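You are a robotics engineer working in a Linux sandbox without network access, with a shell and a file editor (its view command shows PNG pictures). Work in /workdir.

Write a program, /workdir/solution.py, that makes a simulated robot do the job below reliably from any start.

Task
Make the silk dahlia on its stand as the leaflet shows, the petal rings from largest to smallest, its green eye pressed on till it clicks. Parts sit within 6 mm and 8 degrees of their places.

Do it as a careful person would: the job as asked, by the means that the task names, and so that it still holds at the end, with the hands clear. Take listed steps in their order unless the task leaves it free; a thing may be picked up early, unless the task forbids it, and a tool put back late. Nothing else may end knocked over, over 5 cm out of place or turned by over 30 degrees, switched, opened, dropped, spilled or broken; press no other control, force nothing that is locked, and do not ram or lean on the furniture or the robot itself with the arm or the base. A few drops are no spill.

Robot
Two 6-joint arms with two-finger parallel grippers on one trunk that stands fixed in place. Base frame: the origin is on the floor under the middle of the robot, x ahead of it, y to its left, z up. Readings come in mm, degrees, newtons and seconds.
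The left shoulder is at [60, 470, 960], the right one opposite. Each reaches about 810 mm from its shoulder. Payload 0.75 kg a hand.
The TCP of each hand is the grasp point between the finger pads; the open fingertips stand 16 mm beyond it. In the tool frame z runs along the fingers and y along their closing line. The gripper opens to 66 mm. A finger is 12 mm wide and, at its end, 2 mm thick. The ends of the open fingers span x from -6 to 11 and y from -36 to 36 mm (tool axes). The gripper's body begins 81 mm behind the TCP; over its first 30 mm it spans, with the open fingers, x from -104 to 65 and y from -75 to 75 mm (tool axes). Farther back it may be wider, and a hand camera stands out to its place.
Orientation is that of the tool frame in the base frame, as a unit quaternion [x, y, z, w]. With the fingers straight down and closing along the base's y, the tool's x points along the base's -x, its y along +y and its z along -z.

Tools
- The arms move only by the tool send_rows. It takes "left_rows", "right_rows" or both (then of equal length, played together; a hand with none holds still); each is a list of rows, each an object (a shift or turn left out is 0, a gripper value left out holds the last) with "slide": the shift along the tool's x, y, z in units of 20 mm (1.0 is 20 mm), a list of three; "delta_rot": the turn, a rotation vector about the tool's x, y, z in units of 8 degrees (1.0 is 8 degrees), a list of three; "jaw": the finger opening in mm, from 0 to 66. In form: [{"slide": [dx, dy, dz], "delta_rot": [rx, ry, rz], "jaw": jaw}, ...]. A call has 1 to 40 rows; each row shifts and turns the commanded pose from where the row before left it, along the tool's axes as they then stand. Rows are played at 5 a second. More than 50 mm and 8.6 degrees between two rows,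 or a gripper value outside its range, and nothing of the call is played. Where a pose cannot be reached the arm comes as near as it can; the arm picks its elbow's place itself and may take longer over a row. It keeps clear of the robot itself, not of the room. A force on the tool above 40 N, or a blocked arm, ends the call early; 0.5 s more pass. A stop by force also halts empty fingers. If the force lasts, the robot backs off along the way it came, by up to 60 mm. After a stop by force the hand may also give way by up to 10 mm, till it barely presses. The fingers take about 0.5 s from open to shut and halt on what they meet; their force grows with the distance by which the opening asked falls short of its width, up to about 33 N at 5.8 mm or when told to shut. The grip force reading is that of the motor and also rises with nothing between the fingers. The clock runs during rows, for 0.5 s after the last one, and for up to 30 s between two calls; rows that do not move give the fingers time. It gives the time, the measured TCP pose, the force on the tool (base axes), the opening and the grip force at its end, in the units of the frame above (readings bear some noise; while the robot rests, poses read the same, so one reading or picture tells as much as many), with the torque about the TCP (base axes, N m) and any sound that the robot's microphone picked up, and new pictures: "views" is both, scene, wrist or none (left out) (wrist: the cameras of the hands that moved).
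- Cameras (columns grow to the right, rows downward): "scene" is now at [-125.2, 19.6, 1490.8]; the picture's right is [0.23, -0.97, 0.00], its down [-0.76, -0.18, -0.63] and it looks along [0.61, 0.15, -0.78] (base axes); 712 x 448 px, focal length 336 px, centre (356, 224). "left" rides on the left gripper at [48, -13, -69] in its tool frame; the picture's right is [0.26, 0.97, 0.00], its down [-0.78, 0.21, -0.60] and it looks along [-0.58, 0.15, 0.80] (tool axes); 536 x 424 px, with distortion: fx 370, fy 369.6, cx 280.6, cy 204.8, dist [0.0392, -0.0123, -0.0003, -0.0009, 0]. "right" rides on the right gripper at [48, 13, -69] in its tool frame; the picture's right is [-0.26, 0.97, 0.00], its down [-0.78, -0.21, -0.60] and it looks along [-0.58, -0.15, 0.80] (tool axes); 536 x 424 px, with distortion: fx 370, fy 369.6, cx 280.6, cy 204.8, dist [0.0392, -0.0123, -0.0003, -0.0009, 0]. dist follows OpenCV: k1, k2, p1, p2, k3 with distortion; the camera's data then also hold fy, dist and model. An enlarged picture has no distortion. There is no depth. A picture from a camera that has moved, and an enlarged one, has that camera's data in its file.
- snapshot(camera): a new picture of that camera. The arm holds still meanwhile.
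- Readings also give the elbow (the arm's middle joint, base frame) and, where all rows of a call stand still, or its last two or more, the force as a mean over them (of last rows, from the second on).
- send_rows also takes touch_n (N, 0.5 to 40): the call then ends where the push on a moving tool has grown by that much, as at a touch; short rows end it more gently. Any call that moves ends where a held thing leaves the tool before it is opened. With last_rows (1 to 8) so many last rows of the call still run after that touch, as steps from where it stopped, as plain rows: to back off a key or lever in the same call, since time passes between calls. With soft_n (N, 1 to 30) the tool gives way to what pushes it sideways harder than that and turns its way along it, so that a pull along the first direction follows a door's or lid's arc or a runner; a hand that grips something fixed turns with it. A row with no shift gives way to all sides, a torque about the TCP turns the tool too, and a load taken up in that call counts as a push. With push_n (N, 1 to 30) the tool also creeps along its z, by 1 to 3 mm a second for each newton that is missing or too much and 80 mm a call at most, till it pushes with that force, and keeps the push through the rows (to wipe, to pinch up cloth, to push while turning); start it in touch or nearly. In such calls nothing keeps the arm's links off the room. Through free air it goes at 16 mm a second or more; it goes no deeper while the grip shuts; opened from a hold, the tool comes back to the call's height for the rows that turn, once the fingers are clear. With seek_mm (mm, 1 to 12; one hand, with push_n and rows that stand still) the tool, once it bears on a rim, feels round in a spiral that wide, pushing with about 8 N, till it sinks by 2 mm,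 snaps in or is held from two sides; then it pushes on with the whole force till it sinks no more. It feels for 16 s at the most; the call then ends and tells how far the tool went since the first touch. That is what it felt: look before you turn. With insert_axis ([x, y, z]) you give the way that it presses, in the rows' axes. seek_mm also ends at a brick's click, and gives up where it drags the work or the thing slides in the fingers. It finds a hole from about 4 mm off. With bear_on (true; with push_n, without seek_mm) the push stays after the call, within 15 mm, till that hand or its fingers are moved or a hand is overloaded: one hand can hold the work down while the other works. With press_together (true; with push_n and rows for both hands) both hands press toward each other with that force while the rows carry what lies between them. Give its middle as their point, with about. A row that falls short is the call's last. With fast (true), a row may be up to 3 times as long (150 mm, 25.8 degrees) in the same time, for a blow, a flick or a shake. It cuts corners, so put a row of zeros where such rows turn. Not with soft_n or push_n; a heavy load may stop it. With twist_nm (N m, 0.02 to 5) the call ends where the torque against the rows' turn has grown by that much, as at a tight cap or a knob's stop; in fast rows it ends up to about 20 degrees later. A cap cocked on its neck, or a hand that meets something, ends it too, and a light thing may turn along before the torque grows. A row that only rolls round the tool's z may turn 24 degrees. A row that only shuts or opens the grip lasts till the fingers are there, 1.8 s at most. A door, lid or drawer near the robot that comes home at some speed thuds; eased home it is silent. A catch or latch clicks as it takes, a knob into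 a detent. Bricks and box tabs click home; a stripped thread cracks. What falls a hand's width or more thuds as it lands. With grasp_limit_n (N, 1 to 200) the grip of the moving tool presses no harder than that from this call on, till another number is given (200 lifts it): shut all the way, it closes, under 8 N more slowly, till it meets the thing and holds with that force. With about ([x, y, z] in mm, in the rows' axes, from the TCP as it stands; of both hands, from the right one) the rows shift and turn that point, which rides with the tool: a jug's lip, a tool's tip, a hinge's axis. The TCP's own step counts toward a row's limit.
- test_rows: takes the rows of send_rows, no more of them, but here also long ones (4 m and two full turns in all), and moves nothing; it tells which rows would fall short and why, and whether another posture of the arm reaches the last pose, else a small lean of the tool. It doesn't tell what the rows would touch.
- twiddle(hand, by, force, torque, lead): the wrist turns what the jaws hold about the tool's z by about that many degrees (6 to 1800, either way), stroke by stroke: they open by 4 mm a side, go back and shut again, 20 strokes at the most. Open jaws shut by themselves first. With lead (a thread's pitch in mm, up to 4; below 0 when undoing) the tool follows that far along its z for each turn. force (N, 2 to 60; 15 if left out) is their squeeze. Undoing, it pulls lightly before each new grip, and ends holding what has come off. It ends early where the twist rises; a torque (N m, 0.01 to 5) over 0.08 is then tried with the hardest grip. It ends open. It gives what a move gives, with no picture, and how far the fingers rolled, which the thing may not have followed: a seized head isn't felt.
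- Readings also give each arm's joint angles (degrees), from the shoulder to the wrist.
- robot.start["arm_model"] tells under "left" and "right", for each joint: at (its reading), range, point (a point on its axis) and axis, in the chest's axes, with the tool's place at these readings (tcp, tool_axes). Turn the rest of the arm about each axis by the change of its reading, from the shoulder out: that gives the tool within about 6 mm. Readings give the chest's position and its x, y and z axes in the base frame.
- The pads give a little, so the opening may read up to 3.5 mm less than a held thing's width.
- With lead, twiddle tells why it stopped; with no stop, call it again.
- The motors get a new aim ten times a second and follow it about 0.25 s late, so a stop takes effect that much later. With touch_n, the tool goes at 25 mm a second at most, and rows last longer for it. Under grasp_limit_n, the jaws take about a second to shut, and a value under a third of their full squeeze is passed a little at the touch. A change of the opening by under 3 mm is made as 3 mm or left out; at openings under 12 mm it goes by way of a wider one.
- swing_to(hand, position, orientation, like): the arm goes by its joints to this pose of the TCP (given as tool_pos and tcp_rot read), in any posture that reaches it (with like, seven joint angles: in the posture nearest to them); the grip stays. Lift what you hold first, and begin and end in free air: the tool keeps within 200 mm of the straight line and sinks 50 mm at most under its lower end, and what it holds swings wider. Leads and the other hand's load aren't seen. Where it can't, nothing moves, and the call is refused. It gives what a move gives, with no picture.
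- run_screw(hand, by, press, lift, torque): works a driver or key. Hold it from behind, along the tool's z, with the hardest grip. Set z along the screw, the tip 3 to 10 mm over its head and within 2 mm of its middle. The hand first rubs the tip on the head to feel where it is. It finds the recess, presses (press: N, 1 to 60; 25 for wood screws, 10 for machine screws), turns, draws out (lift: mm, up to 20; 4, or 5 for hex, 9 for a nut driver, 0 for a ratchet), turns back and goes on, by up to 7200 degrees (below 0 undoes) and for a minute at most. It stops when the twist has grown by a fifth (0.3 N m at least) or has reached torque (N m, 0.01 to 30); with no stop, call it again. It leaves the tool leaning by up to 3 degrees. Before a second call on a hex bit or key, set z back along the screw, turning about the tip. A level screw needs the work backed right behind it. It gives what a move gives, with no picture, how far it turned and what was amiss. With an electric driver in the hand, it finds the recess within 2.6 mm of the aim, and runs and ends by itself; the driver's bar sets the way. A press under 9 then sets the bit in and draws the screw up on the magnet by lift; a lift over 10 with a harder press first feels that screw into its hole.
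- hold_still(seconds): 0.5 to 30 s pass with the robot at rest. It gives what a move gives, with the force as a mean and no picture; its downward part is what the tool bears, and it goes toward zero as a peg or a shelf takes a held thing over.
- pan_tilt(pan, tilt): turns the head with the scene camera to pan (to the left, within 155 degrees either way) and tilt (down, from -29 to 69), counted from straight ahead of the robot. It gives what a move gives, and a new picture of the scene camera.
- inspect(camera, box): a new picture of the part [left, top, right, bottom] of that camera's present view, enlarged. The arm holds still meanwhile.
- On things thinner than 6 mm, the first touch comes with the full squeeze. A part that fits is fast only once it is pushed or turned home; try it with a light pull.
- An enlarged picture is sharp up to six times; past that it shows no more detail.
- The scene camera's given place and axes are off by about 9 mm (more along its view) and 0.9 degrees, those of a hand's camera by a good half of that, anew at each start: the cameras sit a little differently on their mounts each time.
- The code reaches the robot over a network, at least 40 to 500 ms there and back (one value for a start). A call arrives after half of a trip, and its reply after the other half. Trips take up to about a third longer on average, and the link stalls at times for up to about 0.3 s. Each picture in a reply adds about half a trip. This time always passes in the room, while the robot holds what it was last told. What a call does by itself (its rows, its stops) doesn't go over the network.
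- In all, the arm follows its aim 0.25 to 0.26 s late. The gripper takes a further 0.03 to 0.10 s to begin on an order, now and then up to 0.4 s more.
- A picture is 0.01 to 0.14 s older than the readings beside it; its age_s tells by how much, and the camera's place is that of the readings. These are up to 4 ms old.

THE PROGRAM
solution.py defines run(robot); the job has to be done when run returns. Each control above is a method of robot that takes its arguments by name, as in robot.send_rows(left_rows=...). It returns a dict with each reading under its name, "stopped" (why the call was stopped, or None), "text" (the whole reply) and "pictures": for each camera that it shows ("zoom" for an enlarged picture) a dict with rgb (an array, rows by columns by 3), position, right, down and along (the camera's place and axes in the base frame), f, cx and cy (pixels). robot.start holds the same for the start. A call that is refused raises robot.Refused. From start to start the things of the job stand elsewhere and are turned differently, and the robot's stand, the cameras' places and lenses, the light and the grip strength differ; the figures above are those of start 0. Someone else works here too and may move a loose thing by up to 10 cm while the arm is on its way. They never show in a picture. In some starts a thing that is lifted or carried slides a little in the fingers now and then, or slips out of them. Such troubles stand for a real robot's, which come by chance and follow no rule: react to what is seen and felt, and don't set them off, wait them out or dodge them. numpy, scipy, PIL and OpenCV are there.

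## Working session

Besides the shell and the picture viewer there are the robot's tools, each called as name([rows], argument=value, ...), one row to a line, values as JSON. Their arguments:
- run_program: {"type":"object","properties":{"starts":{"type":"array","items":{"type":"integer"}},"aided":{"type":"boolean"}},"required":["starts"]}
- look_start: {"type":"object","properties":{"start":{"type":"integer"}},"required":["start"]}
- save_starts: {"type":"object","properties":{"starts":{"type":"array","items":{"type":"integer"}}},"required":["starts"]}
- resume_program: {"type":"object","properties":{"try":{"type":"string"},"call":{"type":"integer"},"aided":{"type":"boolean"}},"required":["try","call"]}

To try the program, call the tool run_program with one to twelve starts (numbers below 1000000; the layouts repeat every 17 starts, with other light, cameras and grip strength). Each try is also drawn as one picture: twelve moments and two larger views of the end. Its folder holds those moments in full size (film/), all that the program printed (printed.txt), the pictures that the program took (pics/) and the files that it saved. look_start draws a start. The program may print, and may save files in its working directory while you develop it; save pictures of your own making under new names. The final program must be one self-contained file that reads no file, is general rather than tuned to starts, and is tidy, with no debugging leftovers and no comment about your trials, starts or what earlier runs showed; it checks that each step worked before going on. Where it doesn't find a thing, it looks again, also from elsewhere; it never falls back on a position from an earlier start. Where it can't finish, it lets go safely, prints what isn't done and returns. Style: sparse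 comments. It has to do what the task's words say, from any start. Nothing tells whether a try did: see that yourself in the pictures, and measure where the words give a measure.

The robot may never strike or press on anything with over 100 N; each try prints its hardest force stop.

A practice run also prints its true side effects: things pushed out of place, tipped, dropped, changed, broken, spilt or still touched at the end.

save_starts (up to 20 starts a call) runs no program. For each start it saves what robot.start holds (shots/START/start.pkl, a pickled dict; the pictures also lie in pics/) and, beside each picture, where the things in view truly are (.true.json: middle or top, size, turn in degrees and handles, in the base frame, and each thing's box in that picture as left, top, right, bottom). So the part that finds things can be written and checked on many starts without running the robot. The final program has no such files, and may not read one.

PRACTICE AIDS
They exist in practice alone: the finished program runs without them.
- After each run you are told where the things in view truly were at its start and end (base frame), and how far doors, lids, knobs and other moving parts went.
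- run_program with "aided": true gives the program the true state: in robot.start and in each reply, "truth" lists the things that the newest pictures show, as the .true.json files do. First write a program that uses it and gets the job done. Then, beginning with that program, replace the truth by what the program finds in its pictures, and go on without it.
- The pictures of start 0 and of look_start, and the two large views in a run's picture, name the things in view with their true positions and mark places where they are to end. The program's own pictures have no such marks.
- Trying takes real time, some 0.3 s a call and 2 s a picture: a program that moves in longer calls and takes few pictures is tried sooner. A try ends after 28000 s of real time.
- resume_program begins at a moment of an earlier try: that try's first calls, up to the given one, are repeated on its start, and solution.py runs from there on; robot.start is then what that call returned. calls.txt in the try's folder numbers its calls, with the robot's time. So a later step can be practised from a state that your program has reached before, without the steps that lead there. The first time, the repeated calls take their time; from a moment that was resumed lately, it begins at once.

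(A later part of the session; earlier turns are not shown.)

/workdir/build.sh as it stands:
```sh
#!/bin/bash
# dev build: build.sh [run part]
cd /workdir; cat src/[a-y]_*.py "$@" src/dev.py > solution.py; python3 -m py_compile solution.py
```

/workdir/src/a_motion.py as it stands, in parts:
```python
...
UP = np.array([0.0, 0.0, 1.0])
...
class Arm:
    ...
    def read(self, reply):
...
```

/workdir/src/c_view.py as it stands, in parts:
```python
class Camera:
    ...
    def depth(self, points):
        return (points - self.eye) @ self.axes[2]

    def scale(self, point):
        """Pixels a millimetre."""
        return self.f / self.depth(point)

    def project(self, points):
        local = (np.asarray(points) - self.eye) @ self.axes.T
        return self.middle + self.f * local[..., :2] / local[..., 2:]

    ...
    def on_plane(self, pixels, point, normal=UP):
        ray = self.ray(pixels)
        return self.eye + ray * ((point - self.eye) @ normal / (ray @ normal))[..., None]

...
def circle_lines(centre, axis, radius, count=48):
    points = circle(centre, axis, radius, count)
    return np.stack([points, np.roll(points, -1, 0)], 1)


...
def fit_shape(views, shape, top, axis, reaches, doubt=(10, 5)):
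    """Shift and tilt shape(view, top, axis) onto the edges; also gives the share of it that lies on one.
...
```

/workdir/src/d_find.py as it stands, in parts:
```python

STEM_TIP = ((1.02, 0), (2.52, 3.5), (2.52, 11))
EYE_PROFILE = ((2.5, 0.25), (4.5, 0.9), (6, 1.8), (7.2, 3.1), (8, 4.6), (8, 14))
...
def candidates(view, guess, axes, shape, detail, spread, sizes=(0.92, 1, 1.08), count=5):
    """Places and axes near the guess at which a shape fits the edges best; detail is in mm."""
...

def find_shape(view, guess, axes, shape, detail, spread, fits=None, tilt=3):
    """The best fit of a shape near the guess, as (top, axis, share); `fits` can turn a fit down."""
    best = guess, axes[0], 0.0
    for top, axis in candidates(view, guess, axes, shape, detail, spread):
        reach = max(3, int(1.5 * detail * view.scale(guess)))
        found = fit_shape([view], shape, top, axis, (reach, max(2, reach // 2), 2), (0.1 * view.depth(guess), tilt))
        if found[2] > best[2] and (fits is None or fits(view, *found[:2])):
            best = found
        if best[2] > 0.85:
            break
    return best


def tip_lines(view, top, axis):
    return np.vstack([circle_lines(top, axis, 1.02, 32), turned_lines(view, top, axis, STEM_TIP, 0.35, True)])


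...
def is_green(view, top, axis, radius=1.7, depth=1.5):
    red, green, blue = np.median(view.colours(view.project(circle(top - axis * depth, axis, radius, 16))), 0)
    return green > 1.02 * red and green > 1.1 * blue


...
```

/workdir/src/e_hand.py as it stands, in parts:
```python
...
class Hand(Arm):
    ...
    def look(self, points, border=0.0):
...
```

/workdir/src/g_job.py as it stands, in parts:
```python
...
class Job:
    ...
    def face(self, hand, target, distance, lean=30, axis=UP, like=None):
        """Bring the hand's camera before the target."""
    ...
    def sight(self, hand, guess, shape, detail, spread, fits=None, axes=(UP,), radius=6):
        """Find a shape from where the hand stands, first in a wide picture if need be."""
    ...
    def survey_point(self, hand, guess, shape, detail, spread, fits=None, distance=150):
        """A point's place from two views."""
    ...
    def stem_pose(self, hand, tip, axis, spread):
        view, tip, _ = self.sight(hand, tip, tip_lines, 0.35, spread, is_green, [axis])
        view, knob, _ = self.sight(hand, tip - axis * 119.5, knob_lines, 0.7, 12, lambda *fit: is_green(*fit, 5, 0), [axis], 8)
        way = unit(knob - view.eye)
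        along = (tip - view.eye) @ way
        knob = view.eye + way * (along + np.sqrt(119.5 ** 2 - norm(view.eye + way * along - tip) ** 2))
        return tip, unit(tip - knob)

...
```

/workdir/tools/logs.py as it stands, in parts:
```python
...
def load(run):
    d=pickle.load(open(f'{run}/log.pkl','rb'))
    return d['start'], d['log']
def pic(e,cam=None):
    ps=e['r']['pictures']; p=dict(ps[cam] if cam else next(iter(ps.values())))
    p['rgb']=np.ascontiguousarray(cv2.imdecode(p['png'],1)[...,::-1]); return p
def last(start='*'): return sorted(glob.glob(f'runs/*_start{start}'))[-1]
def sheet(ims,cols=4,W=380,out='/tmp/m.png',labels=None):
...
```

```bash
cd /workdir && cat src/e_hand.py src/g_job.py src/dev.py; cat /tmp/exp5.py; cat tools/logs.py tools/env.py
```

```text
def finger_corners(width, side):
    """One finger, from the middle of the fingertips: its end, and a section 18 mm farther back."""
    y = width / 2 + 0.05
    corners = [(5, y, 0), (-5, y, 0), (-5, y + 1.6, 0), (5, y + 1.6, 0),
               (7.9, y + 2.05, -18), (-11.9, y + 2.05, -18), (-11.9, y + 10.85, -18), (7.9, y + 10.85, -18)]
    return np.array(corners) * [1, side, 1]


class Hand(Arm):
    """An arm with its camera."""

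    def __init__(self, robot, hand):
        super().__init__(robot, hand)
        first = View(robot.start["pictures"][hand])
        self.lens = first.f, first.middle, first.size
        self.mount = np.array([47.8, -12.64 * self.side, -69.45]), Rotation.from_matrix(first.axes @ self.R).as_matrix()
        self.seat = self.mount
        self.bias = first.eye - self.p - self.R @ self.mount[0]
        self.tip = np.array([3.3, 0.0, 17.5])
        self.sightings = []

    def camera(self):
        return Camera(self.p + self.R @ self.seat[0], self.seat[1] @ self.R.T, *self.lens)

    def look(self, points, border=0.0):
        box = self.camera().box(points, border)
        view = View(self.robot.inspect(camera=self.hand, box=box)["pictures"]["zoom"])
        R = Rotation.from_matrix(view.axes.T @ self.mount[1]).as_matrix()
        view.bias = view.eye - R @ self.mount[0] - self.told[0]
        self.locate(view.eye - R @ self.mount[0], R)
        camera = self.camera()
        view.eye, view.axes, view.p, view.R = camera.eye, camera.axes, self.p, self.R
        return view

    def note(self, view, target, point):
        self.sightings.append((target, self.motors, view.axes @ (point - view.eye)))

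    def fit_errors(self):
        """Fit joint offsets and the camera's seat to the sightings of resting things; gives the last one's place."""
        target, motors, point = (np.array(column) for column in zip(*self.sightings))
        target = np.unique(target, return_inverse=True)[1]
        spread = np.array([0.01, 0.5, 0.5, 3, 2, 3, 4, 4, 5, 0.6, 0.6, 0.6, 1])
        ray, far = unit(point), norm(point) / 150

        def places(x):
            p, R = self.fk(motors + x[:6])
            axes = R @ (self.mount[1] @ turn(x[9:12])).T
            seen = p + R @ (self.mount[0] + x[6:9]) + np.einsum("nij,nj->ni", axes, point * (1 + x[12] / 100 * far[:, None]))
            return seen, axes

        def errors(x):
            seen, axes = places(x)
            miss = np.einsum("nji,nj->ni", axes, seen - x[13:].reshape(-1, 3)[target])
            return np.r_[across(miss, ray).ravel() / 0.2, np.sum(miss * ray, 1) / (0.5 * far ** 2), x[:13] / spread]

        x = np.r_[np.zeros(13), places(np.zeros(13))[0][np.unique(target, return_index=True)[1]].ravel()]
        x = least_squares(errors, least_squares(errors, x).x, loss="soft_l1").x
        self.seat = self.mount[0] + x[6:9], self.mount[1] @ turn(x[9:12])
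        self.shift_zero(x[:6])
        if len(target) > 8: print('fit', len(target), x, 'rms %.2f' % np.sqrt(np.mean(errors(x)[:-13] ** 2)))
        return x[13:].reshape(-1, 3)[target[-1]]

    def find_fingertips(self):
        def finger_lines(view, tip, axis):
            return np.vstack([hull_lines(view, finger_corners(view.jaw, side) + tip, 4, 0.7) for side in (-1, 1)])

        views = []
        for jaw in (60, 16):
            self.send([], jaw, rest=4)
            ends = np.vstack([finger_corners(jaw, side)[:4] for side in (-1, 1)]) + self.tip
            view = self.look(self.p + ends @ self.R.T, 10)
            view.eye, view.axes, view.jaw = self.seat[0], self.seat[1], jaw
            views.append(view)
        tip, _, share = fit_shape(views, finger_lines, self.tip, UP, (20, 12, 6, 3, 2), (3, 0.01))
        print('tip', self.hand, tip, share)
        if share > 0.4 and norm(tip - self.tip) < 5:
            self.tip = tip


def viewing_poses(hand, target, posts, count):
    """Unlike postures from which the hand's camera sees the target."""
    rng = np.random.default_rng(0)
    R = np.array([leaning(UP, heading(rng.uniform(0, 360)), rng.uniform(0, 50)) for _ in range(1500)])
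    R = turn(rng.normal(0, 6, (len(R), 3))) @ R
    ray = unit(unit(hand.tip - hand.seat[0]) + rng.uniform(-0.1, 0.1, (len(R), 3)) + [0.12, 0, 0.08])
    p = target - np.einsum("nij,nj->ni", R, hand.seat[0] + ray * rng.uniform(135, 210, (len(R), 1)))
    q, cost = rate_poses(hand, p, R, posts)
    q = q[(cost < 2.5) & (np.einsum("nj,nj->n", R[:, 2], ray) < -0.78)]
    weighted = q * [3, 2, 1.5, 1.5, 1.5, 0.5]
    chosen = [np.argmin(norm(weighted - np.median(weighted, 0)))]
    while len(chosen) < count:
        chosen.append(np.argmax(norm(weighted[:, None] - weighted[chosen]).min(1)))
    order = [chosen.pop(0)]
    while chosen:
        order.append(chosen.pop(np.argmin(norm(q[chosen] - q[order[-1]]))))
    return q[order]


def finger_cloud(width):
    """Points along both fingers, from the middle of the fingertips."""
    corners = np.array([finger_corners(width, side) for side in (-1, 1)])
    return np.linspace(corners[:, :4], corners[:, :4] + 2.5 * (corners[:, 4:] - corners[:, :4]), 7).reshape(-1, 3)


class Part:
    """A part that goes on the stem. Depths count down from the top of its hub."""

    def __init__(self, name, size, length, face=6.4, rim=0, leans=(0, 44), outside=None):
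        self.name, self.size, self.length, self.face, self.rim, self.leans = name, size, length, face, rim, leans
        self.outside = outside is not None
        self.depth = min(5.5, 0.45 * length) if outside is None else outside
        self.jaw = min(size + 12, 66) if self.outside else 22
        self.place = None

    def grip_point(self, hand):
        return hand.tip - ([0, 0, 2] if self.outside else [2, 0, 0])


def leaflet_parts():
    return [Part("first leaf collar", 124, 18, 6.0), Part("second leaf collar", 124, 18, 6.0), Part("calyx", 48, 13),
            Part("124 mm ring", 124, 9, rim=3), Part("110 mm ring", 110, 9, rim=11),
            Part("96 mm ring", 96, 9, rim=15, leans=(0, 40)), Part("82 mm ring", 82, 9, rim=17, leans=(0, 33)),
            Part("62 mm ring", 62, 9, rim=19, outside=-11), Part("48 mm ring", 48, 9, rim=15, outside=-8),
            Part("stamen crown", 30, 6, 8.65, rim=8, outside=-4), Part("eye", 16, 14, outside=6)]


class Job:
    def __init__(self, robot):
        self.robot = robot
        self.hands = {name: Hand(robot, name) for name in HANDS}
        self.parts = leaflet_parts()
        self.stand = self.stem = self.block = self.tip = None
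        self.walls = []
        self.stack = 0.0

    def posts(self):
        posts = self.walls + [(*self.stand[:2], 52, self.stand[2])]
        if self.tip is None:
            return posts + [(*self.stem[:2], 18, self.stem[2] + 4)]
        return posts + [(*self.tip[:2], 6, self.tip[2]), (*self.tip[:2], 64, self.tip[2] - 110 + self.stack)]

    def go(self, hand, q, load=NO_LOAD, **options):
        for other in self.hands.values():
            if other is not hand and norm(other.q - PARK) > 8:
                other.follow(route(other, PARK, self.posts()))
        return hand.follow(route(hand, q, self.posts(), load), **options)

    def stance(self, hand, spots, point, leans, axis=UP, extra=0.0):
        """The best tool axes, with their cost, that bring a point of the tool to each of the spots."""
        R = np.array([leaning(axis, toward, lean) for lean in leans for toward in circle(0, axis, 1, 72)])
        rated = [rate_poses(hand, spot - R @ point, R, self.posts()) for spot in spots]
        cost = np.max([cost for _, cost in rated], 0) + np.ptp([q[:, 5] for q, _ in rated], 0) / 20 + np.abs(rated[0][0][:, 5]) / 150
        cost = cost + (extra(R, np.repeat(leans, 72)) if extra else 0)
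        return R[np.argmin(cost)], cost.min()

    def face(self, hand, target, distance, lean=30, axis=UP, like=None):
        """Bring the hand's camera before the target."""
        point = hand.seat[0] + unit(hand.tip - hand.seat[0] + [8, 0, 0]) * distance

        def extra(R, leans):
            return np.abs(leans - lean) / 4 + norm(hand.ik(target - R @ point, R) - hand.q) / 100

        R, cost = self.stance(hand, [target], point, np.arange(-10, 61, 5), axis, extra)
        if np.isinf(cost):
            raise Trouble("a place is out of the camera's reach")
        self.go(hand, hand.ik(target - R @ point, R), rest=2)

    def calibrate(self, hand):
        part = min(self.parts[2:8], key=lambda part: abs(norm(part.place[:2] - hand.shoulder[:2]) - 470))
        spot, biases = part.place, []
        for q in viewing_poses(hand, spot, self.posts(), 10):
            self.go(hand, q, jaw=60, rest=3)
            poses, mark = find_bore(hand.look(spot, 35), spot, UP, 3.0, 6.4, 35, 45)
            view = hand.look(poses[0][0])
            poses, mark = find_bore(view, *poses[0], 3.0, 6.4, 6, 14)
            biases.append(view.bias)
            if mark > 0.6:
                hand.note(view, 0, poses[0][0])
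                spot = hand.fit_errors()
        hand.bias = np.median(biases, 0)
        self.go(hand, PARK + [0, 0, 0, 0, -15, 0])
        hand.find_fingertips()

    def sight(self, hand, guess, shape, detail, spread, fits=None, axes=(UP,), radius=6):
        """Find a shape from where the hand stands, first in a wide picture if need be."""
        if spread > 6:
            guess, axis, share = find_shape(hand.look(guess, spread + radius), guess, axes, shape, detail, spread, fits)
            axes = axes if share < 0.3 else [axis]
        view = hand.look(guess, radius + 3)
        top, axis, share = find_shape(view, guess, axes, shape, detail, 6, fits)
        print('   sight', shape.__name__, top, 'tilt %.1f' % angle(axis, UP), 'share %.2f' % share, 'depth %.0f' % view.depth(top))
        if share < 0.45:
            raise Trouble("something is not where it was expected")
        return view, top, axis

    def survey_point(self, hand, guess, shape, detail, spread, fits=None, distance=150):
        """A point's place from two views."""
        rays = []
        for lean in (45, 20):
            self.face(hand, guess, distance, lean)
            view, guess, _ = self.sight(hand, guess, shape, detail, spread, fits)
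            rays.append((view.eye, guess - view.eye))
            spread = 6
        point, miss = crossing(rays)
        print('   crossing', point, 'miss %.2f' % miss, 'angle %.0f' % angle(rays[0][1], rays[1][1]), point - guess)
        return point if angle(rays[0][1], rays[1][1]) > 10 else guess

    def align_arms(self):
        """Both arms see the stand's hole; their distances to it tell what their waists are off by."""
        seen = [self.survey_point(hand, self.stand, hole_lines, 0.6, 35) for hand in self.hands.values()]
        arms = [point - hand.shoulder for point, hand in zip(seen, self.hands.values())]
        ways = np.array([np.cross(UP, arm)[:2] for arm in arms])
        turns = np.linalg.solve((ways * [[1], [-1]]).T, (seen[1] - seen[0])[:2])
        print('waists', np.degrees(turns), seen)
        for hand, by in zip(self.hands.values(), np.degrees(turns)):
            hand.shift_zero(hand.zero + [by, 0, 0, 0, 0, 0])
        self.stand = seen[1] + np.r_[ways[1] * turns[1], 0]

    def stem_pose(self, hand, tip, axis, spread):
        view, tip, _ = self.sight(hand, tip, tip_lines, 0.35, spread, is_green, [axis])
        view, knob, _ = self.sight(hand, tip - axis * 119.5, knob_lines, 0.7, 12, lambda *fit: is_green(*fit, 5, 0), [axis], 8)
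        way = unit(knob - view.eye)
        along = (tip - view.eye) @ way
        knob = view.eye + way * (along + np.sqrt(119.5 ** 2 - norm(view.eye + way * along - tip) ** 2))
        return tip, unit(tip - knob)

    def set_stem(self):
        hand = self.hands["right"]
        tip = self.survey_point(hand, self.stem, tip_lines, 0.35, 35, is_green)
        tip, axis = self.stem_pose(hand, tip, UP, 6)
        print('stem', tip, axis)
        self.block = tip - axis * 152
        point = hand.tip - [0, 0, 2]
        grip = tip - axis * 22
        R, cost = self.stance(hand, [grip, grip + UP * 60], point, [44], axis)
        self.go(hand, hand.ik(grip + axis * 45 - R @ point, R), jaw=24, rest=2)
        view, tip, _ = self.sight(hand, tip, tip_lines, 0.35, 6, is_green, [axis])
        grip = view.on_plane(view.project(tip), grip + axis * 22) - axis * 22
        hand.move(grip - R @ point, R, 10)
        hand.settle(grip - R @ point, R, 0.8, point=point)
        hand.grip(0, grasp_limit_n=20)
        print('gripped', hand.width, hand.p + hand.R @ point - grip)
        tip, axis = self.stem_pose(hand, grip + axis * 22, axis, 6)
        held = hand.R.T @ (tip - hand.p), hand.R.T @ axis
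        print('held', held)
        hand.move(hand.p + axis * 55, step=8, rest=2)
        print('force', hand.force)

        def measure(held):
            tip, axis = self.stem_pose(hand, hand.p + hand.R @ held[0], hand.R @ held[1], 6)
            held = hand.R.T @ (tip - hand.p), hand.R.T @ axis
            print('held', held)
            return held
        held = measure(held)
        load = np.array([[*(held[0] - held[1] * d), 7] for d in range(0, 179, 22)])
        self.stem = np.array([0, 0, 0.0])
        end = held[0] - held[1] * 178
        R, cost = self.stance(hand, [self.stand + UP * 20, self.stand - UP * 35], point - [0, 0, 0] + (leaning(UP, heading(0), 44).T @ -UP) * 156, [44])
        R = turn_onto(R @ held[1], UP) @ R
        self.go(hand, hand.ik(self.stand + UP * 20 + R[:, 1] * hand.side * 16 - R @ end, R), load, rest=2)
        held = measure(held)
        view, hole, _ = self.sight(hand, self.stand, hole_lines, 0.6, 12)
        hole = view.on_plane(view.project(hole), self.stand)
        print('hole', hole, hole - self.stand)
        end = held[0] - held[1] * 178
        R = turn_onto(R @ held[1], UP) @ R
        hand.settle(hole + UP * 5 - R @ end, R, 0.7, point=end)
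        hand.look(hole, 15)
        for d in (4, 12, 20, 28, 33, 37):
            stop = hand.move(hole - UP * d - R @ end, R, 4, rest=2)
            print('  down', d, hand.p + hand.R @ end - hole, hand.force, stop, hand.reply['text'][-1:] and [k for k in hand.reply if 'sound' in k])
            hand.look(hole, 15)
        hand.grip(24)
        hand.move(hand.p + UP * 45)
        self.tip = hole + UP * 142
        self.tip = self.survey_point(hand, self.tip, tip_lines, 0.35, 20, is_green, 130)
        print('tip', self.tip, self.tip - hole, self.stem_pose(hand, self.tip, UP, 6))

    def locate(self, hand, part):
        """The place and axis of a loose part's hub."""
        spot, found = part.place, []
        for lean, distance, spread in ((10, 190, 45), (38, 150, 12)):
            self.face(hand, spot, distance, lean)
            poses, mark = self.hub(hand, part, spot, UP, spread, 56)
            if mark < 0.5:
                raise Trouble(f"the {part.name} is not where it was seen")
            spot = poses[0][0]
            found.append(poses)
        first, second = min(((a, b) for a in found[0] for b in found[1]), key=lambda pair: angle(pair[0][1], pair[1][1]))
        print('   located', second[0], 'tilt %.1f' % angle(second[1], UP), 'agree %.1f' % angle(first[1], second[1]))
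        return second[0], unit(first[1] + second[1])

    def hub(self, hand, part, spot, axis, spread, tilt):
        if part.name == "eye":
            view, top, axis = self.sight(hand, spot, eye_lines, 0.8, spread, None, [axis], 10)
            return [(top, axis)] * 2, 1.0
        if spread > 6:
            poses, mark = find_bore(hand.look(spot, spread + 8), spot, axis, 3.0, part.face, spread, tilt)
            spot, axis, tilt = *poses[0], 14
        poses, mark = find_bore(hand.look(spot, 10), spot, axis, 3.0, part.face, 6, tilt)
        return poses, mark

    def in_hand(self, hand, part, held):
        poses, mark = self.hub(hand, part, hand.p + hand.R @ held[0], hand.R @ held[1], 6, 28)
        top, axis = min(poses, key=lambda pose: angle(pose[1], hand.R @ held[1]))
        held = hand.R.T @ (top - hand.p), hand.R.T @ axis
        print('   in hand', held[0], 'lean %.1f side %.1f' % (np.degrees(np.arctan2(held[1][0], -held[1][2])), np.degrees(held[1][1])), 'mark %.2f' % mark, hand.width)
        if mark < 0.4:
            raise Trouble(f"the {part.name} is not in the fingers")
        return held

    def put_on(self, part):
        print('==', part.name)
        hand = min(self.hands.values(), key=lambda hand: norm(part.place - hand.shoulder))
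        point = part.grip_point(hand)
        leans = np.arange(part.leans[0], part.leans[1] + 1, 3)
        over = [self.tip + UP * (part.length - part.depth + h) for h in (30, -15)]
        placing = np.array([self.stance(hand, over, point, [lean])[1] for lean in leans]) + np.abs(leans - 30) / 8
        R = self.stance(hand, over, point, [leans[np.argmin(placing)]])[0]
        self.go(hand, hand.ik(over[0] - R @ point, R), jaw=40, rest=2)
        if getattr(hand, 'tip_z', None) is None:
            hand.tip_z = self.survey_point(hand, self.tip, tip_lines, 0.35, 15, is_green, 130)[2]
            self.go(hand, hand.ik(over[0] - R @ point, R), jaw=40, rest=2)
        view, tip, _ = self.sight(hand, self.tip, tip_lines, 0.35, 12, is_green)
        tip = view.on_plane(view.project(tip), UP * hand.tip_z)
        print('   tip', tip, tip - self.tip)
        self.tip = tip

        top, axis = self.locate(hand, part)
        grip = top - axis * part.depth

        def extra(R, lean):
            fingers = grip + np.einsum("nij,kj->nki", R, finger_cloud(part.jaw) + hand.tip - point)
            gap = np.minimum(gap_to(fingers, [(*self.block[:2], 22, self.block[2])]), fingers[..., 2] - TABLE + 6).min(1)
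            return np.repeat(placing, 72) + (np.maximum(12 - gap, 0) / 3) ** 2

        R, cost = self.stance(hand, [grip, grip + axis * 40], point, leans, axis, extra)
        if np.isinf(cost):
            raise Trouble("no grasp")
        clear = part.rim + part.depth + 12 if part.outside else part.depth + 10
        self.go(hand, hand.ik(grip + axis * (clear + 25) - R @ point, R), jaw=part.jaw)
        hand.move(grip + axis * clear - R @ point, R, 10, rest=2)
        poses, mark = self.hub(hand, part, top, axis, 6, 14)
        print('   last look', poses[0][0] - top, mark)
        grip = poses[0][0] - axis * part.depth
        hand.settle(grip + axis * (clear - 6) - R @ point, R, 0.8, point=point)
        hand.move(grip - hand.R @ point, step=4)
        hand.settle(grip - R @ point, R, 1.3, 2, point)
        print('   at', hand.p + hand.R @ point - grip, hand.force)
        hand.look(grip, part.size / 2 if part.outside else 14)
        hand.grip(0, grasp_limit_n=10 if part.outside else 15)
        held = self.in_hand(hand, part, (hand.R.T @ (grip + axis * part.depth - hand.p), hand.R.T @ axis))
        hand.move(hand.p + unit(axis + UP) * 25, step=8)

        lean = np.degrees(np.arctan2(held[1][0], -held[1][2]))
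        R = self.stance(hand, over, point, [lean])[0]
        R = turn_onto(R @ held[1], UP) @ R
        end = held[0] - held[1] * part.length
        load = np.c_[np.vstack([circle(end, held[1], part.size / 2 * k, 12) for k in (0.05, 0.5, 1)]), np.full(36, 3)]
        if self.go(hand, hand.ik(self.tip + UP * 25 - R @ end, R), load, rest=2):
            raise Trouble("stopped")
        held = self.in_hand(hand, part, held)
        R = turn_onto(R @ held[1], UP) @ R
        end = held[0] - held[1] * part.length
        hand.move(self.tip + UP * 6 - R @ end, R, 8)
        hand.settle(self.tip + UP * 3 - R @ end, R, 0.6, 5, end)
        print('   hover', hand.p + hand.R @ end - self.tip, hand.force)
        self.robot.tag = (part.name, 'thread')
        hand.look(hand.p + hand.R @ held[0])
        for d in (4, 7 if part.name == 'eye' else min(part.length + 3, 119.5 - self.stack - 1)):
            stop = hand.move(self.tip - UP * d - hand.R @ end, step=3, rest=2)
            print('   down', d, hand.p + hand.R @ end - self.tip, hand.force, stop)
            self.in_hand(hand, part, held)
        deep = min(45, 119.5 - self.stack - 8)
        if deep > d + 5:
            stop = hand.move(self.tip - UP * deep - hand.R @ end, step=5, rest=2)
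            print('   down', deep, hand.p + hand.R @ end - self.tip, hand.force, stop)
            self.in_hand(hand, part, held)
            d = deep
        hand.grip(part.jaw)
        print('   released', hand.reply['text'][hand.reply['text'].find('sound'):][:80] if 'sound' in hand.reply['text'] else '')
        hand.move(hand.p + UP * (d + 20), step=12, rest=2)
        hand.look(self.tip, 20)
        self.robot.tag = None
        self.stack += part.length
        return hand


import pickle as _pickle, traceback as _tb, time as _time
class Spy:
    def __init__(s, robot):
        s._r = robot; s.start = robot.start; s.Refused = robot.Refused; s.log = []; s.tag = None; s.n = 0; s.truth = {}
        s.t = 0
    def __getattr__(s, name):
        f = getattr(s._r, name)
        def call(**k):
            s.n += 1
            r = f(**k)
            e = {a: b for a, b in r.items() if a not in ('pictures', 'arm_model')}
            e['pictures'] = {c: {**{a: b for a, b in p.items() if a != 'rgb'}, 'png': cv2.imencode('.jpg', p['rgb'][..., ::-1], [cv2.IMWRITE_JPEG_QUALITY, 96, cv2.IMWRITE_JPEG_SAMPLING_FACTOR, cv2.IMWRITE_JPEG_SAMPLING_FACTOR_444])[1]} for c, p in (r.get('pictures') or {}).items()}
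            s.t = r.get('t', s.t)
            s.log.append(dict(n=s.n, call=name, args=k, tag=s.tag, r=e))
            return r
        return call
    def save(s):
        _pickle.dump(dict(start=s.start, log=s.log), open('log.pkl', 'wb'))
np.set_printoptions(precision=2, suppress=True, linewidth=200)
_run = run
def run(robot):
    global SPY
    SPY = Spy(robot)
    try:
        _run(SPY)
    except Exception:
        print(_tb.format_exc())
    SPY.save()
    print('END calls', SPY.n, 'cpu', round(_time.process_time()))


def run(robot):
    job = Job(robot)
    for a in job.hands.values(): a.swing(PARK)
    T = robot.pan_tilt(pan=0, tilt=50)['truth']
    def get(k, size=None): return [np.array(t['centre']) for t in T if k in t['name'] and (size is None or t['size'][0] == size)]
    job.stand = get('stand')[0] + UP * 20; job.stem = get('stem')[0] + UP * 89
    P = get('collar') + get('calyx') + [get('ring', s)[0] for s in (124, 110, 96, 82, 62, 48)] + get('crown') + get('eye')
    for part, p in zip(job.parts, P): part.place = np.r_[p[:2], 748 + part.length]
    for t in T:
        if 'leaflet' in t['name']:
            for k in range(-3, 4): job.walls.append((*(np.array(t['centre']) + heading(t['yaw']) * 60 * k)[:2], 75, 1005))
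    for a in job.hands.values(): job.calibrate(a)
    job.align_arms()
    robot.tag = 'stem'
    job.set_stem()
    robot.tag = None
    for part in job.parts:
        hand = job.put_on(part)
    robot.tag = 'press'
    hand.grip(0)
    top = job.tip + UP * 8
    R = hand.R; point = hand.tip - [3, 0, 0]
    hand.settle(top + UP * 8 - R @ point, R, 0.6, point=point)
    for d in range(0, 22, 3):
        stop = hand.move(top - UP * d - R @ point, R, 3, learn=False, rest=2)
        print('press', d, hand.p + hand.R @ point - job.tip, hand.force, stop, hand.reply['text'][hand.reply['text'].find('sound'):][:80] if 'sound' in hand.reply['text'] else '')
        hand.look(top, 15)
        if 'click' in hand.reply['text'] or hand.force[2] > 30: print(hand.reply['text'], list(hand.reply)); break
    hand.move(hand.p + UP * 30); hand.look(top, 30)
    job.go(hand, PARK)
import pickle, cv2, glob, numpy as np
def load(run):
    d=pickle.load(open(f'{run}/log.pkl','rb'))
    return d['start'], d['log']
def pic(e,cam=None):
    ps=e['r']['pictures']; p=dict(ps[cam] if cam else next(iter(ps.values())))
    p['rgb']=np.ascontiguousarray(cv2.imdecode(p['png'],1)[...,::-1]); return p
def last(start='*'): return sorted(glob.glob(f'runs/*_start{start}'))[-1]
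def sheet(ims,cols=4,W=380,out='/tmp/m.png',labels=None):
    ims=[cv2.resize(m,(W,int(m.shape[0]*W/m.shape[1])),interpolation=cv2.INTER_AREA) for m in ims]
    H=max(m.shape[0] for m in ims); rows=(len(ims)+cols-1)//cols
    o=np.zeros((rows*H,cols*W,3),np.uint8)
    for i,m in enumerate(ims):
        if m.ndim==2: m=np.dstack([m]*3)
        o[(i//cols)*H:(i//cols)*H+m.shape[0],(i%cols)*W:(i%cols+1)*W]=m
        if labels: cv2.putText(o,str(labels[i]),((i%cols)*W+2,(i//cols)*H+12),0,.42,(0,255,255),1,cv2.LINE_AA)
    cv2.imwrite(out,o[...,::-1])
import sys,glob; sys.path.insert(0,'/workdir/tools')
from logs import *
for f in sorted(glob.glob('/workdir/src/[a-z]_*.py')): exec(compile(open(f).read(),f,'exec'))
np.set_printoptions(precision=2,suppress=True,linewidth=200)
def draw(view,pts=(),col=(0,255,255),im=None,r=1):
    im=np.clip(view.rgb,0,255).astype(np.uint8) if im is None else im
    for u in pts:
        if np.isfinite(u).all() and abs(u).max()<1e4: cv2.circle(im,(int((u[0]-.5)*16),int((u[1]-.5)*16)),int(r*16),col,-1,cv2.LINE_AA,4)
    return im
```

```bash
cd /workdir && cat runs/018_start9/printed.txt; cat > /tmp/v1.py <<'E'
exec(open('/workdir/tools/env.py').read())
s,L=load('runs/018_start9')
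ims=[];lab=[]
for e in L:
    if e['tag']=='stem' and e['call']=='inspect':
        ims.append(pic(e)['rgb']); lab.append(e['n'])
sheet(ims,3,530,labels=lab)
E
python3 /tmp/v1.py
```

```text
fit 9 [ -0.     0.3    0.17  -3.53  -1.06   1.1    0.53  -2.09  -5.96  -0.32   0.29  -0.07  -0.16 546.92 382.66 754.16] rms 0.59
fit 10 [ -0.     0.33   0.14  -3.54  -1.02   0.99   0.4   -1.95  -6.72  -0.39   0.2   -0.07   0.03 546.75 382.6  754.2 ] rms 0.61
tip left [ 3.17  1.09 17.77] 0.7020408163265306
fit 9 [   0.      0.41    0.25   -1.29    0.76   -3.06   -2.51    0.61    0.78    0.14    0.26    0.11    0.31  450.09 -164.18  757.6 ] rms 0.40
fit 10 [  -0.      0.57    0.21   -1.32    0.76   -3.09   -2.17    0.77    0.26    0.12    0.31    0.11    0.45  449.86 -164.46  756.76] rms 0.40
tip right [ 2.98 -0.21 16.68] 0.732
   sight hole_lines [448.35 -19.8  776.07] tilt 0.9 share 0.78 depth 149
   sight hole_lines [448.36 -19.52 775.84] tilt 2.8 share 0.66 depth 146
   crossing [448.52 -19.54 776.71] miss 0.01 angle 23 [ 0.16 -0.02  0.87]
   sight hole_lines [454.79 -13.87 774.55] tilt 0.3 share 0.72 depth 148
   sight hole_lines [455.05 -14.19 774.3 ] tilt 1.0 share 0.68 depth 145
   crossing [455.14 -14.14 775.44] miss 0.06 angle 24 [0.09 0.05 1.14]
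waists [ 0.79 -0.01] [array([448.52, -19.54, 776.71]), array([455.14, -14.14, 775.44])]
   sight tip_lines [ 562.86 -312.05  947.77] tilt 9.4 share 0.53 depth 126
   sight tip_lines [ 566.93 -310.48  965.33] tilt 3.6 share 0.50 depth 132
   crossing [ 564.21 -312.37  948.65] miss 1.14 angle 36 [ -2.72  -1.89 -16.68]
   sight tip_lines [ 569.28 -308.36  985.73] tilt 3.0 share 0.64 depth 112
   sight knob_lines [ 569.28 -308.36  866.23] tilt 0.0 share 0.00 depth 226
Traceback (most recent call last):
  File "solution.py", line 1046, in run
    _run(SPY)
    ~~~~^^^^^
  File "solution.py", line 1004, in run
    job.set_stem()
    ~~~~~~~~~~~~^^
  File "solution.py", line 831, in set_stem
    tip, axis = self.stem_pose(hand, tip, UP, 6)
                ~~~~~~~~~~~~~~^^^^^^^^^^^^^^^^^^
  File "solution.py", line 822, in stem_pose
    view, knob, _ = self.sight(hand, tip - axis * 119.5, knob_lines, 0.7, 12, lambda *fit: is_green(*fit, 5, 0), [axis], 8)
                    ~~~~~~~~~~^^^^^^^^^^^^^^^^^^^^^^^^^^^^^^^^^^^^^^^^^^^^^^^^^^^^^^^^^^^^^^^^^^^^^^^^^^^^^^^^^^^^^^^^^^^^^
  File "solution.py", line 794, in sight
    raise Trouble("something is not where it was expected")
<run_path>.Trouble: something is not where it was expected

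END calls 95 cpu 12
```

View /tmp/m.png

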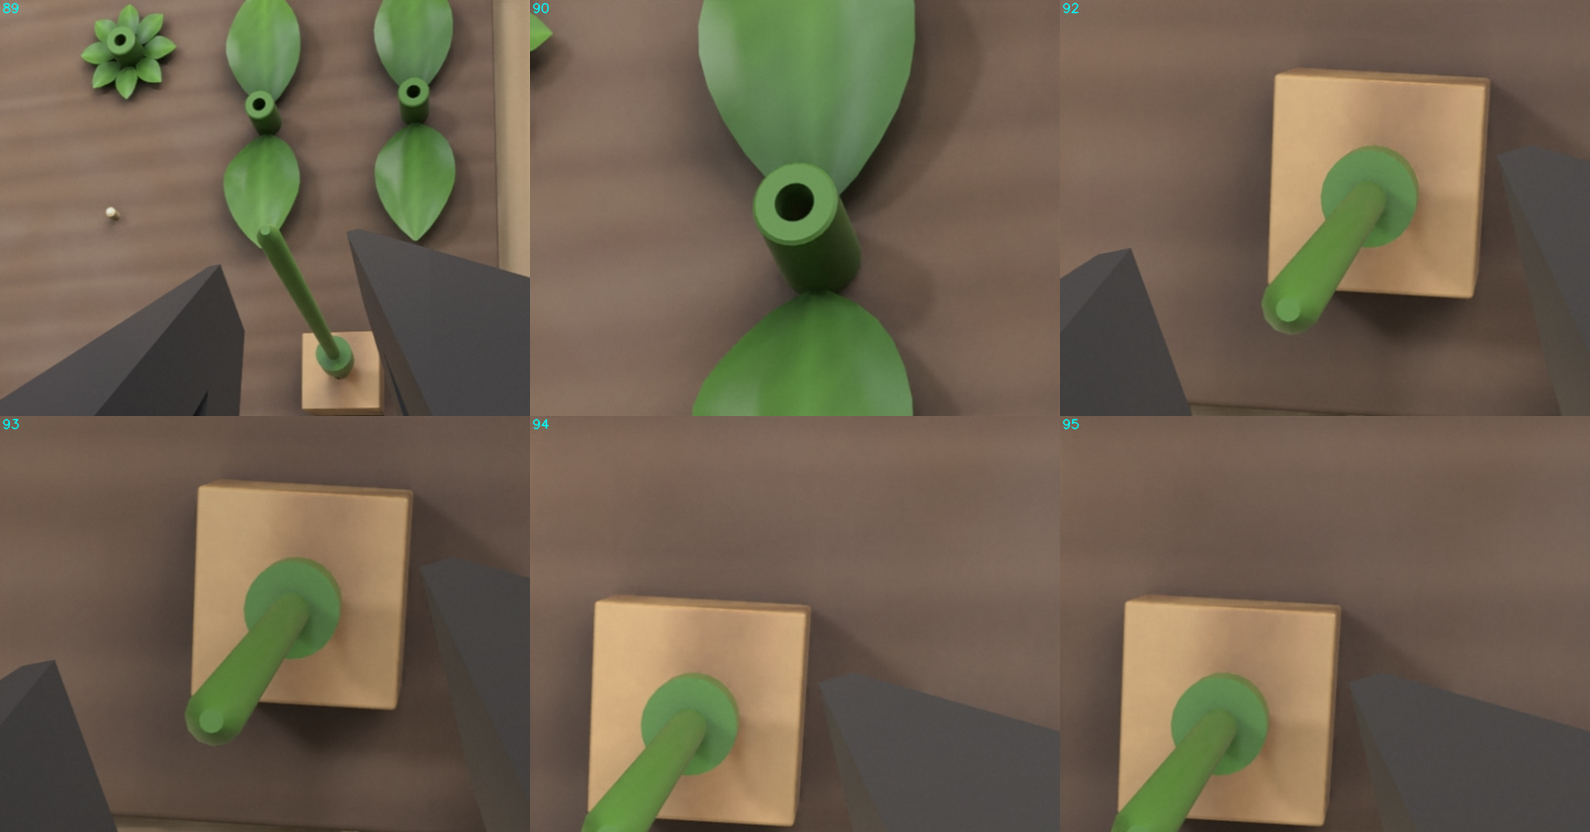

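```bash
cd /workdir && python3 - <<'E'
import re
p='src/d_find.py'; s=open(p).read()
s=s.replace('''def find_shape(view, guess, axes, shape, detail, spread, fits=None, tilt=3):
    """The best fit of a shape near the guess, as (top, axis, share); `fits` can turn a fit down."""
    best = guess, axes[0], 0.0
    for top, axis in candidates(view, guess, axes, shape, detail, spread):
        reach = max(3, int(1.5 * detail * view.scale(guess)))
        found = fit_shape([view], shape, top, axis, (reach, max(2, reach // 2), 2), (0.1 * view.depth(guess), tilt))
''','''def find_shape(view, guess, axes, shape, detail, spread, fits=None, tilt=3):
    """The best fit of a shape near the guess, as (top, axis, share); `fits` can turn a fit down."""
    best = guess, axes[0], 0.0
    for top, axis in candidates(view, guess, axes, shape, detail, spread, (0.96, 1, 1.04), 8):
        reach = max(3, int(1.5 * detail * view.scale(guess)))
        found = fit_shape([view], shape, top, axis, (reach, max(2, reach // 2), 2), (0.02 * view.depth(guess), tilt))
''')
s=s.replace('circle_lines(top, axis, 1.02, 32), turned','circle_lines(top, axis, 1.02, 48), turned').replace('(2.52, 11))','(2.52, 8))')
open(p,'w').write(s)
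p='src/g_job.py'; s=open(p).read()
s=s.replace('''        tip = self.survey_point(hand, self.stem, tip_lines, 0.35, 35, is_green)
        tip, axis = self.stem_pose(hand, tip, UP, 6)
''','''        self.face(hand, self.stem, 150, 50)
        view, knob, _ = self.sight(hand, self.stem - UP * 119.5, knob_lines, 0.9, 35, lambda *fit: is_green(*fit, 5, 0), [UP], 8)
        knob = view.on_plane(view.project(knob), self.stem - UP * 119.5)
        tip, axis = self.stem_pose(hand, knob + UP * 119.5, UP, 9)
''')
s=s.replace("if spread > 6:\n            guess, axis, share","if spread > 10:\n            guess, axis, share").replace("view = hand.look(guess, radius + 3)\n        top, axis, share = find_shape(view, guess, axes, shape, detail, 6, fits)","view = hand.look(guess, radius + 3)\n        top, axis, share = find_shape(view, guess, axes, shape, detail, min(spread, 10), fits)")
open(p,'w').write(s)
E
./build.sh /tmp/exp5.py
```

```text
(no output)
```

run_program(starts=[9], aided=true)

```text
start 9: the program ran to its end; ended at 165 s after 95 calls; force stops 0; side effects: none; picture: runs/019_start9/film.png
truly, at the start (base frame, mm): flower stand middle [457.0, -10.0, 760.0], turned 129.0 degrees; dahlia stem middle [558.0, -321.0, 837.0], turned -91.0 degrees; dahlia leaf collar middle [521.0, -202.0, 757.0], turned -91.0 degrees; dahlia leaf collar middle [588.0, -203.0, 757.0], turned -91.0 degrees; dahlia calyx middle [453.0, -161.0, 754.0], turned -91.0 degrees; petal ring middle [547.0, 394.0, 754.0], turned -87.0 degrees; petal ring middle [397.0, 243.0, 758.0], turned -65.0 degrees; petal ring middle [367.0, 434.0, 760.0], turned -52.0 degrees; petal ring middle [580.0, 260.0, 761.0], turned 171.0 degrees; petal ring middle [336.0, -147.0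, 762.0], turned 101.0 degrees; petal ring middle [608.0, -351.0, 760.0], turned -51.0 degrees; stamen crown middle [394.0, -346.0, 755.0], turned -153.0 degrees; flower eye middle [361.0, -231.0, 755.0], turned 22.0 degrees; dahlia trimmings board middle [472.0, -241.0, 757.0], turned -91.0 degrees; dahlia parts board middle [468.0, 334.0, 747.0], turned -87.0 degrees
truly, at the end (base frame, mm): flower stand middle [457.0, -10.0, 760.0], turned 129.0 degrees; dahlia stem middle [558.0, -321.0, 837.0], turned -91.0 degrees; dahlia leaf collar middle [521.0, -202.0, 757.0], turned -91.0 degrees; dahlia leaf collar middle [588.0, -203.0, 757.0], turned -91.0 degrees; dahlia calyx middle [453.0, -161.0, 754.0], turned -91.0 degrees; petal ring middle [547.0, 394.0, 754.0], turned -87.0 degrees; petal ring middle [397.0, 243.0, 758.0], turned -65.0 degrees; petal ring middle [367.0, 434.0, 760.0], turned -52.0 degrees; petal ring middle [580.0, 260.0, 761.0], turned 171.0 degrees; petal ring middle [336.0, -147.0, 762.0], turned 101.0 degrees; petal ring middle [608.0, -351.0, 760.0], turned -51.0 degrees; stamen crown middle [394.0, -346.0, 755.0], turned -153.0 degrees; flower eye middle [361.0, -231.0, 755.0], turned 22.0 degrees; dahlia trimmings board middle [472.0, -241.0, 757.0], turned -91.0 degrees; dahlia parts board middle [468.0, 334.0, 747.0], turned -87.0 degrees
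fit 9 [  0.     0.25   0.18  -3.52  -1.06   1.2    1.05  -2.06  -5.29  -0.3    0.48  -0.07  -0.31 547.05 382.72 754.44] rms 0.56
fit 10 [ -0.     0.32   0.14  -3.54  -1.02   1.08   0.85  -1.91  -6.17  -0.38   0.37  -0.07  -0.12 546.8  382.65 754.32] rms 0.60
tip left [ 3.36  1.14 18.19] 0.6882591093117408
fit 9 [  -0.      0.33    0.3    -1.29    0.76   -2.98   -2.37    0.39    0.42    0.22    0.26    0.1     0.4   450.02 -164.25  758.15] rms 0.35
fit 10 [  -0.      0.31    0.3    -1.34    0.75   -2.84   -2.03    0.52    0.52    0.24    0.39    0.1     0.54  450.21 -164.26  758.09] rms 0.42
tip right [ 2.97 -0.32 16.98] 0.708
   sight hole_lines [447.87 -20.13 775.86] tilt 0.9 share 0.75 depth 148
   sight hole_lines [448.25 -19.65 775.22] tilt 1.2 share 0.64 depth 146
   crossing [448.39 -19.66 777.14] miss 0.17 angle 23 [ 0.14 -0.    1.92]
   sight hole_lines [455.09 -13.64 776.74] tilt 0.6 share 0.74 depth 147
   sight hole_lines [455.25 -13.93 776.43] tilt 1.0 share 0.69 depth 149
   crossing [455.35 -13.86 777.5 ] miss 0.03 angle 23 [0.1  0.07 1.07]
waists [ 0.83 -0.02] [array([448.39, -19.66, 777.14]), array([455.35, -13.86, 777.5 ])]
   sight knob_lines [ 552.58 -326.41  803.28] tilt 2.3 share 0.81 depth 263
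   sight tip_lines [ 556.12 -322.54  919.46] tilt 2.8 share 0.85 depth 151
   sight knob_lines [ 552.59 -326.5   803.39] tilt 2.3 share 0.81 depth 263
stem [ 556.12 -322.54  919.46] [0.03 0.03 1.  ]
   sight tip_lines [ 556.12 -322.54  919.46] tilt 2.5 share 0.00 depth 130
Traceback (most recent call last):
  File "solution.py", line 1048, in run
    _run(SPY)
    ~~~~^^^^^
  File "solution.py", line 1006, in run
    job.set_stem()
    ~~~~~~~~~~~~^^
  File "solution.py", line 840, in set_stem
    view, tip, _ = self.sight(hand, tip, tip_lines, 0.35, 6, is_green, [axis])
                   ~~~~~~~~~~^^^^^^^^^^^^^^^^^^^^^^^^^^^^^^^^^^^^^^^^^^^^^^^^^
  File "solution.py", line 794, in sight
    raise Trouble("something is not where it was expected")
<run_path>.Trouble: something is not where it was expected

END calls 95 cpu 13
```

```bash
cd /workdir && cat > /tmp/v1.py <<'E'
import sys
exec(open('/workdir/tools/env.py').read())
s,L=load(sys.argv[1] if '/' in sys.argv[1] else last(sys.argv[1]))
a,b=int(sys.argv[2]),int(sys.argv[3]); cols=int(sys.argv[4]) if len(sys.argv)>4 else 4
ims=[];lab=[]
for e in L:
    if a<=e['n']<=b and e['r']['pictures']:
        ims.append(pic(e)['rgb']); lab.append(f"{e['n']} {e['tag'] or ''}")
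sheet(ims,cols,1400//cols,labels=lab)
E
cp /tmp/v1.py tools/show.py; python3 tools/show.py 9 85 100 3
```

```text
(no output)
```

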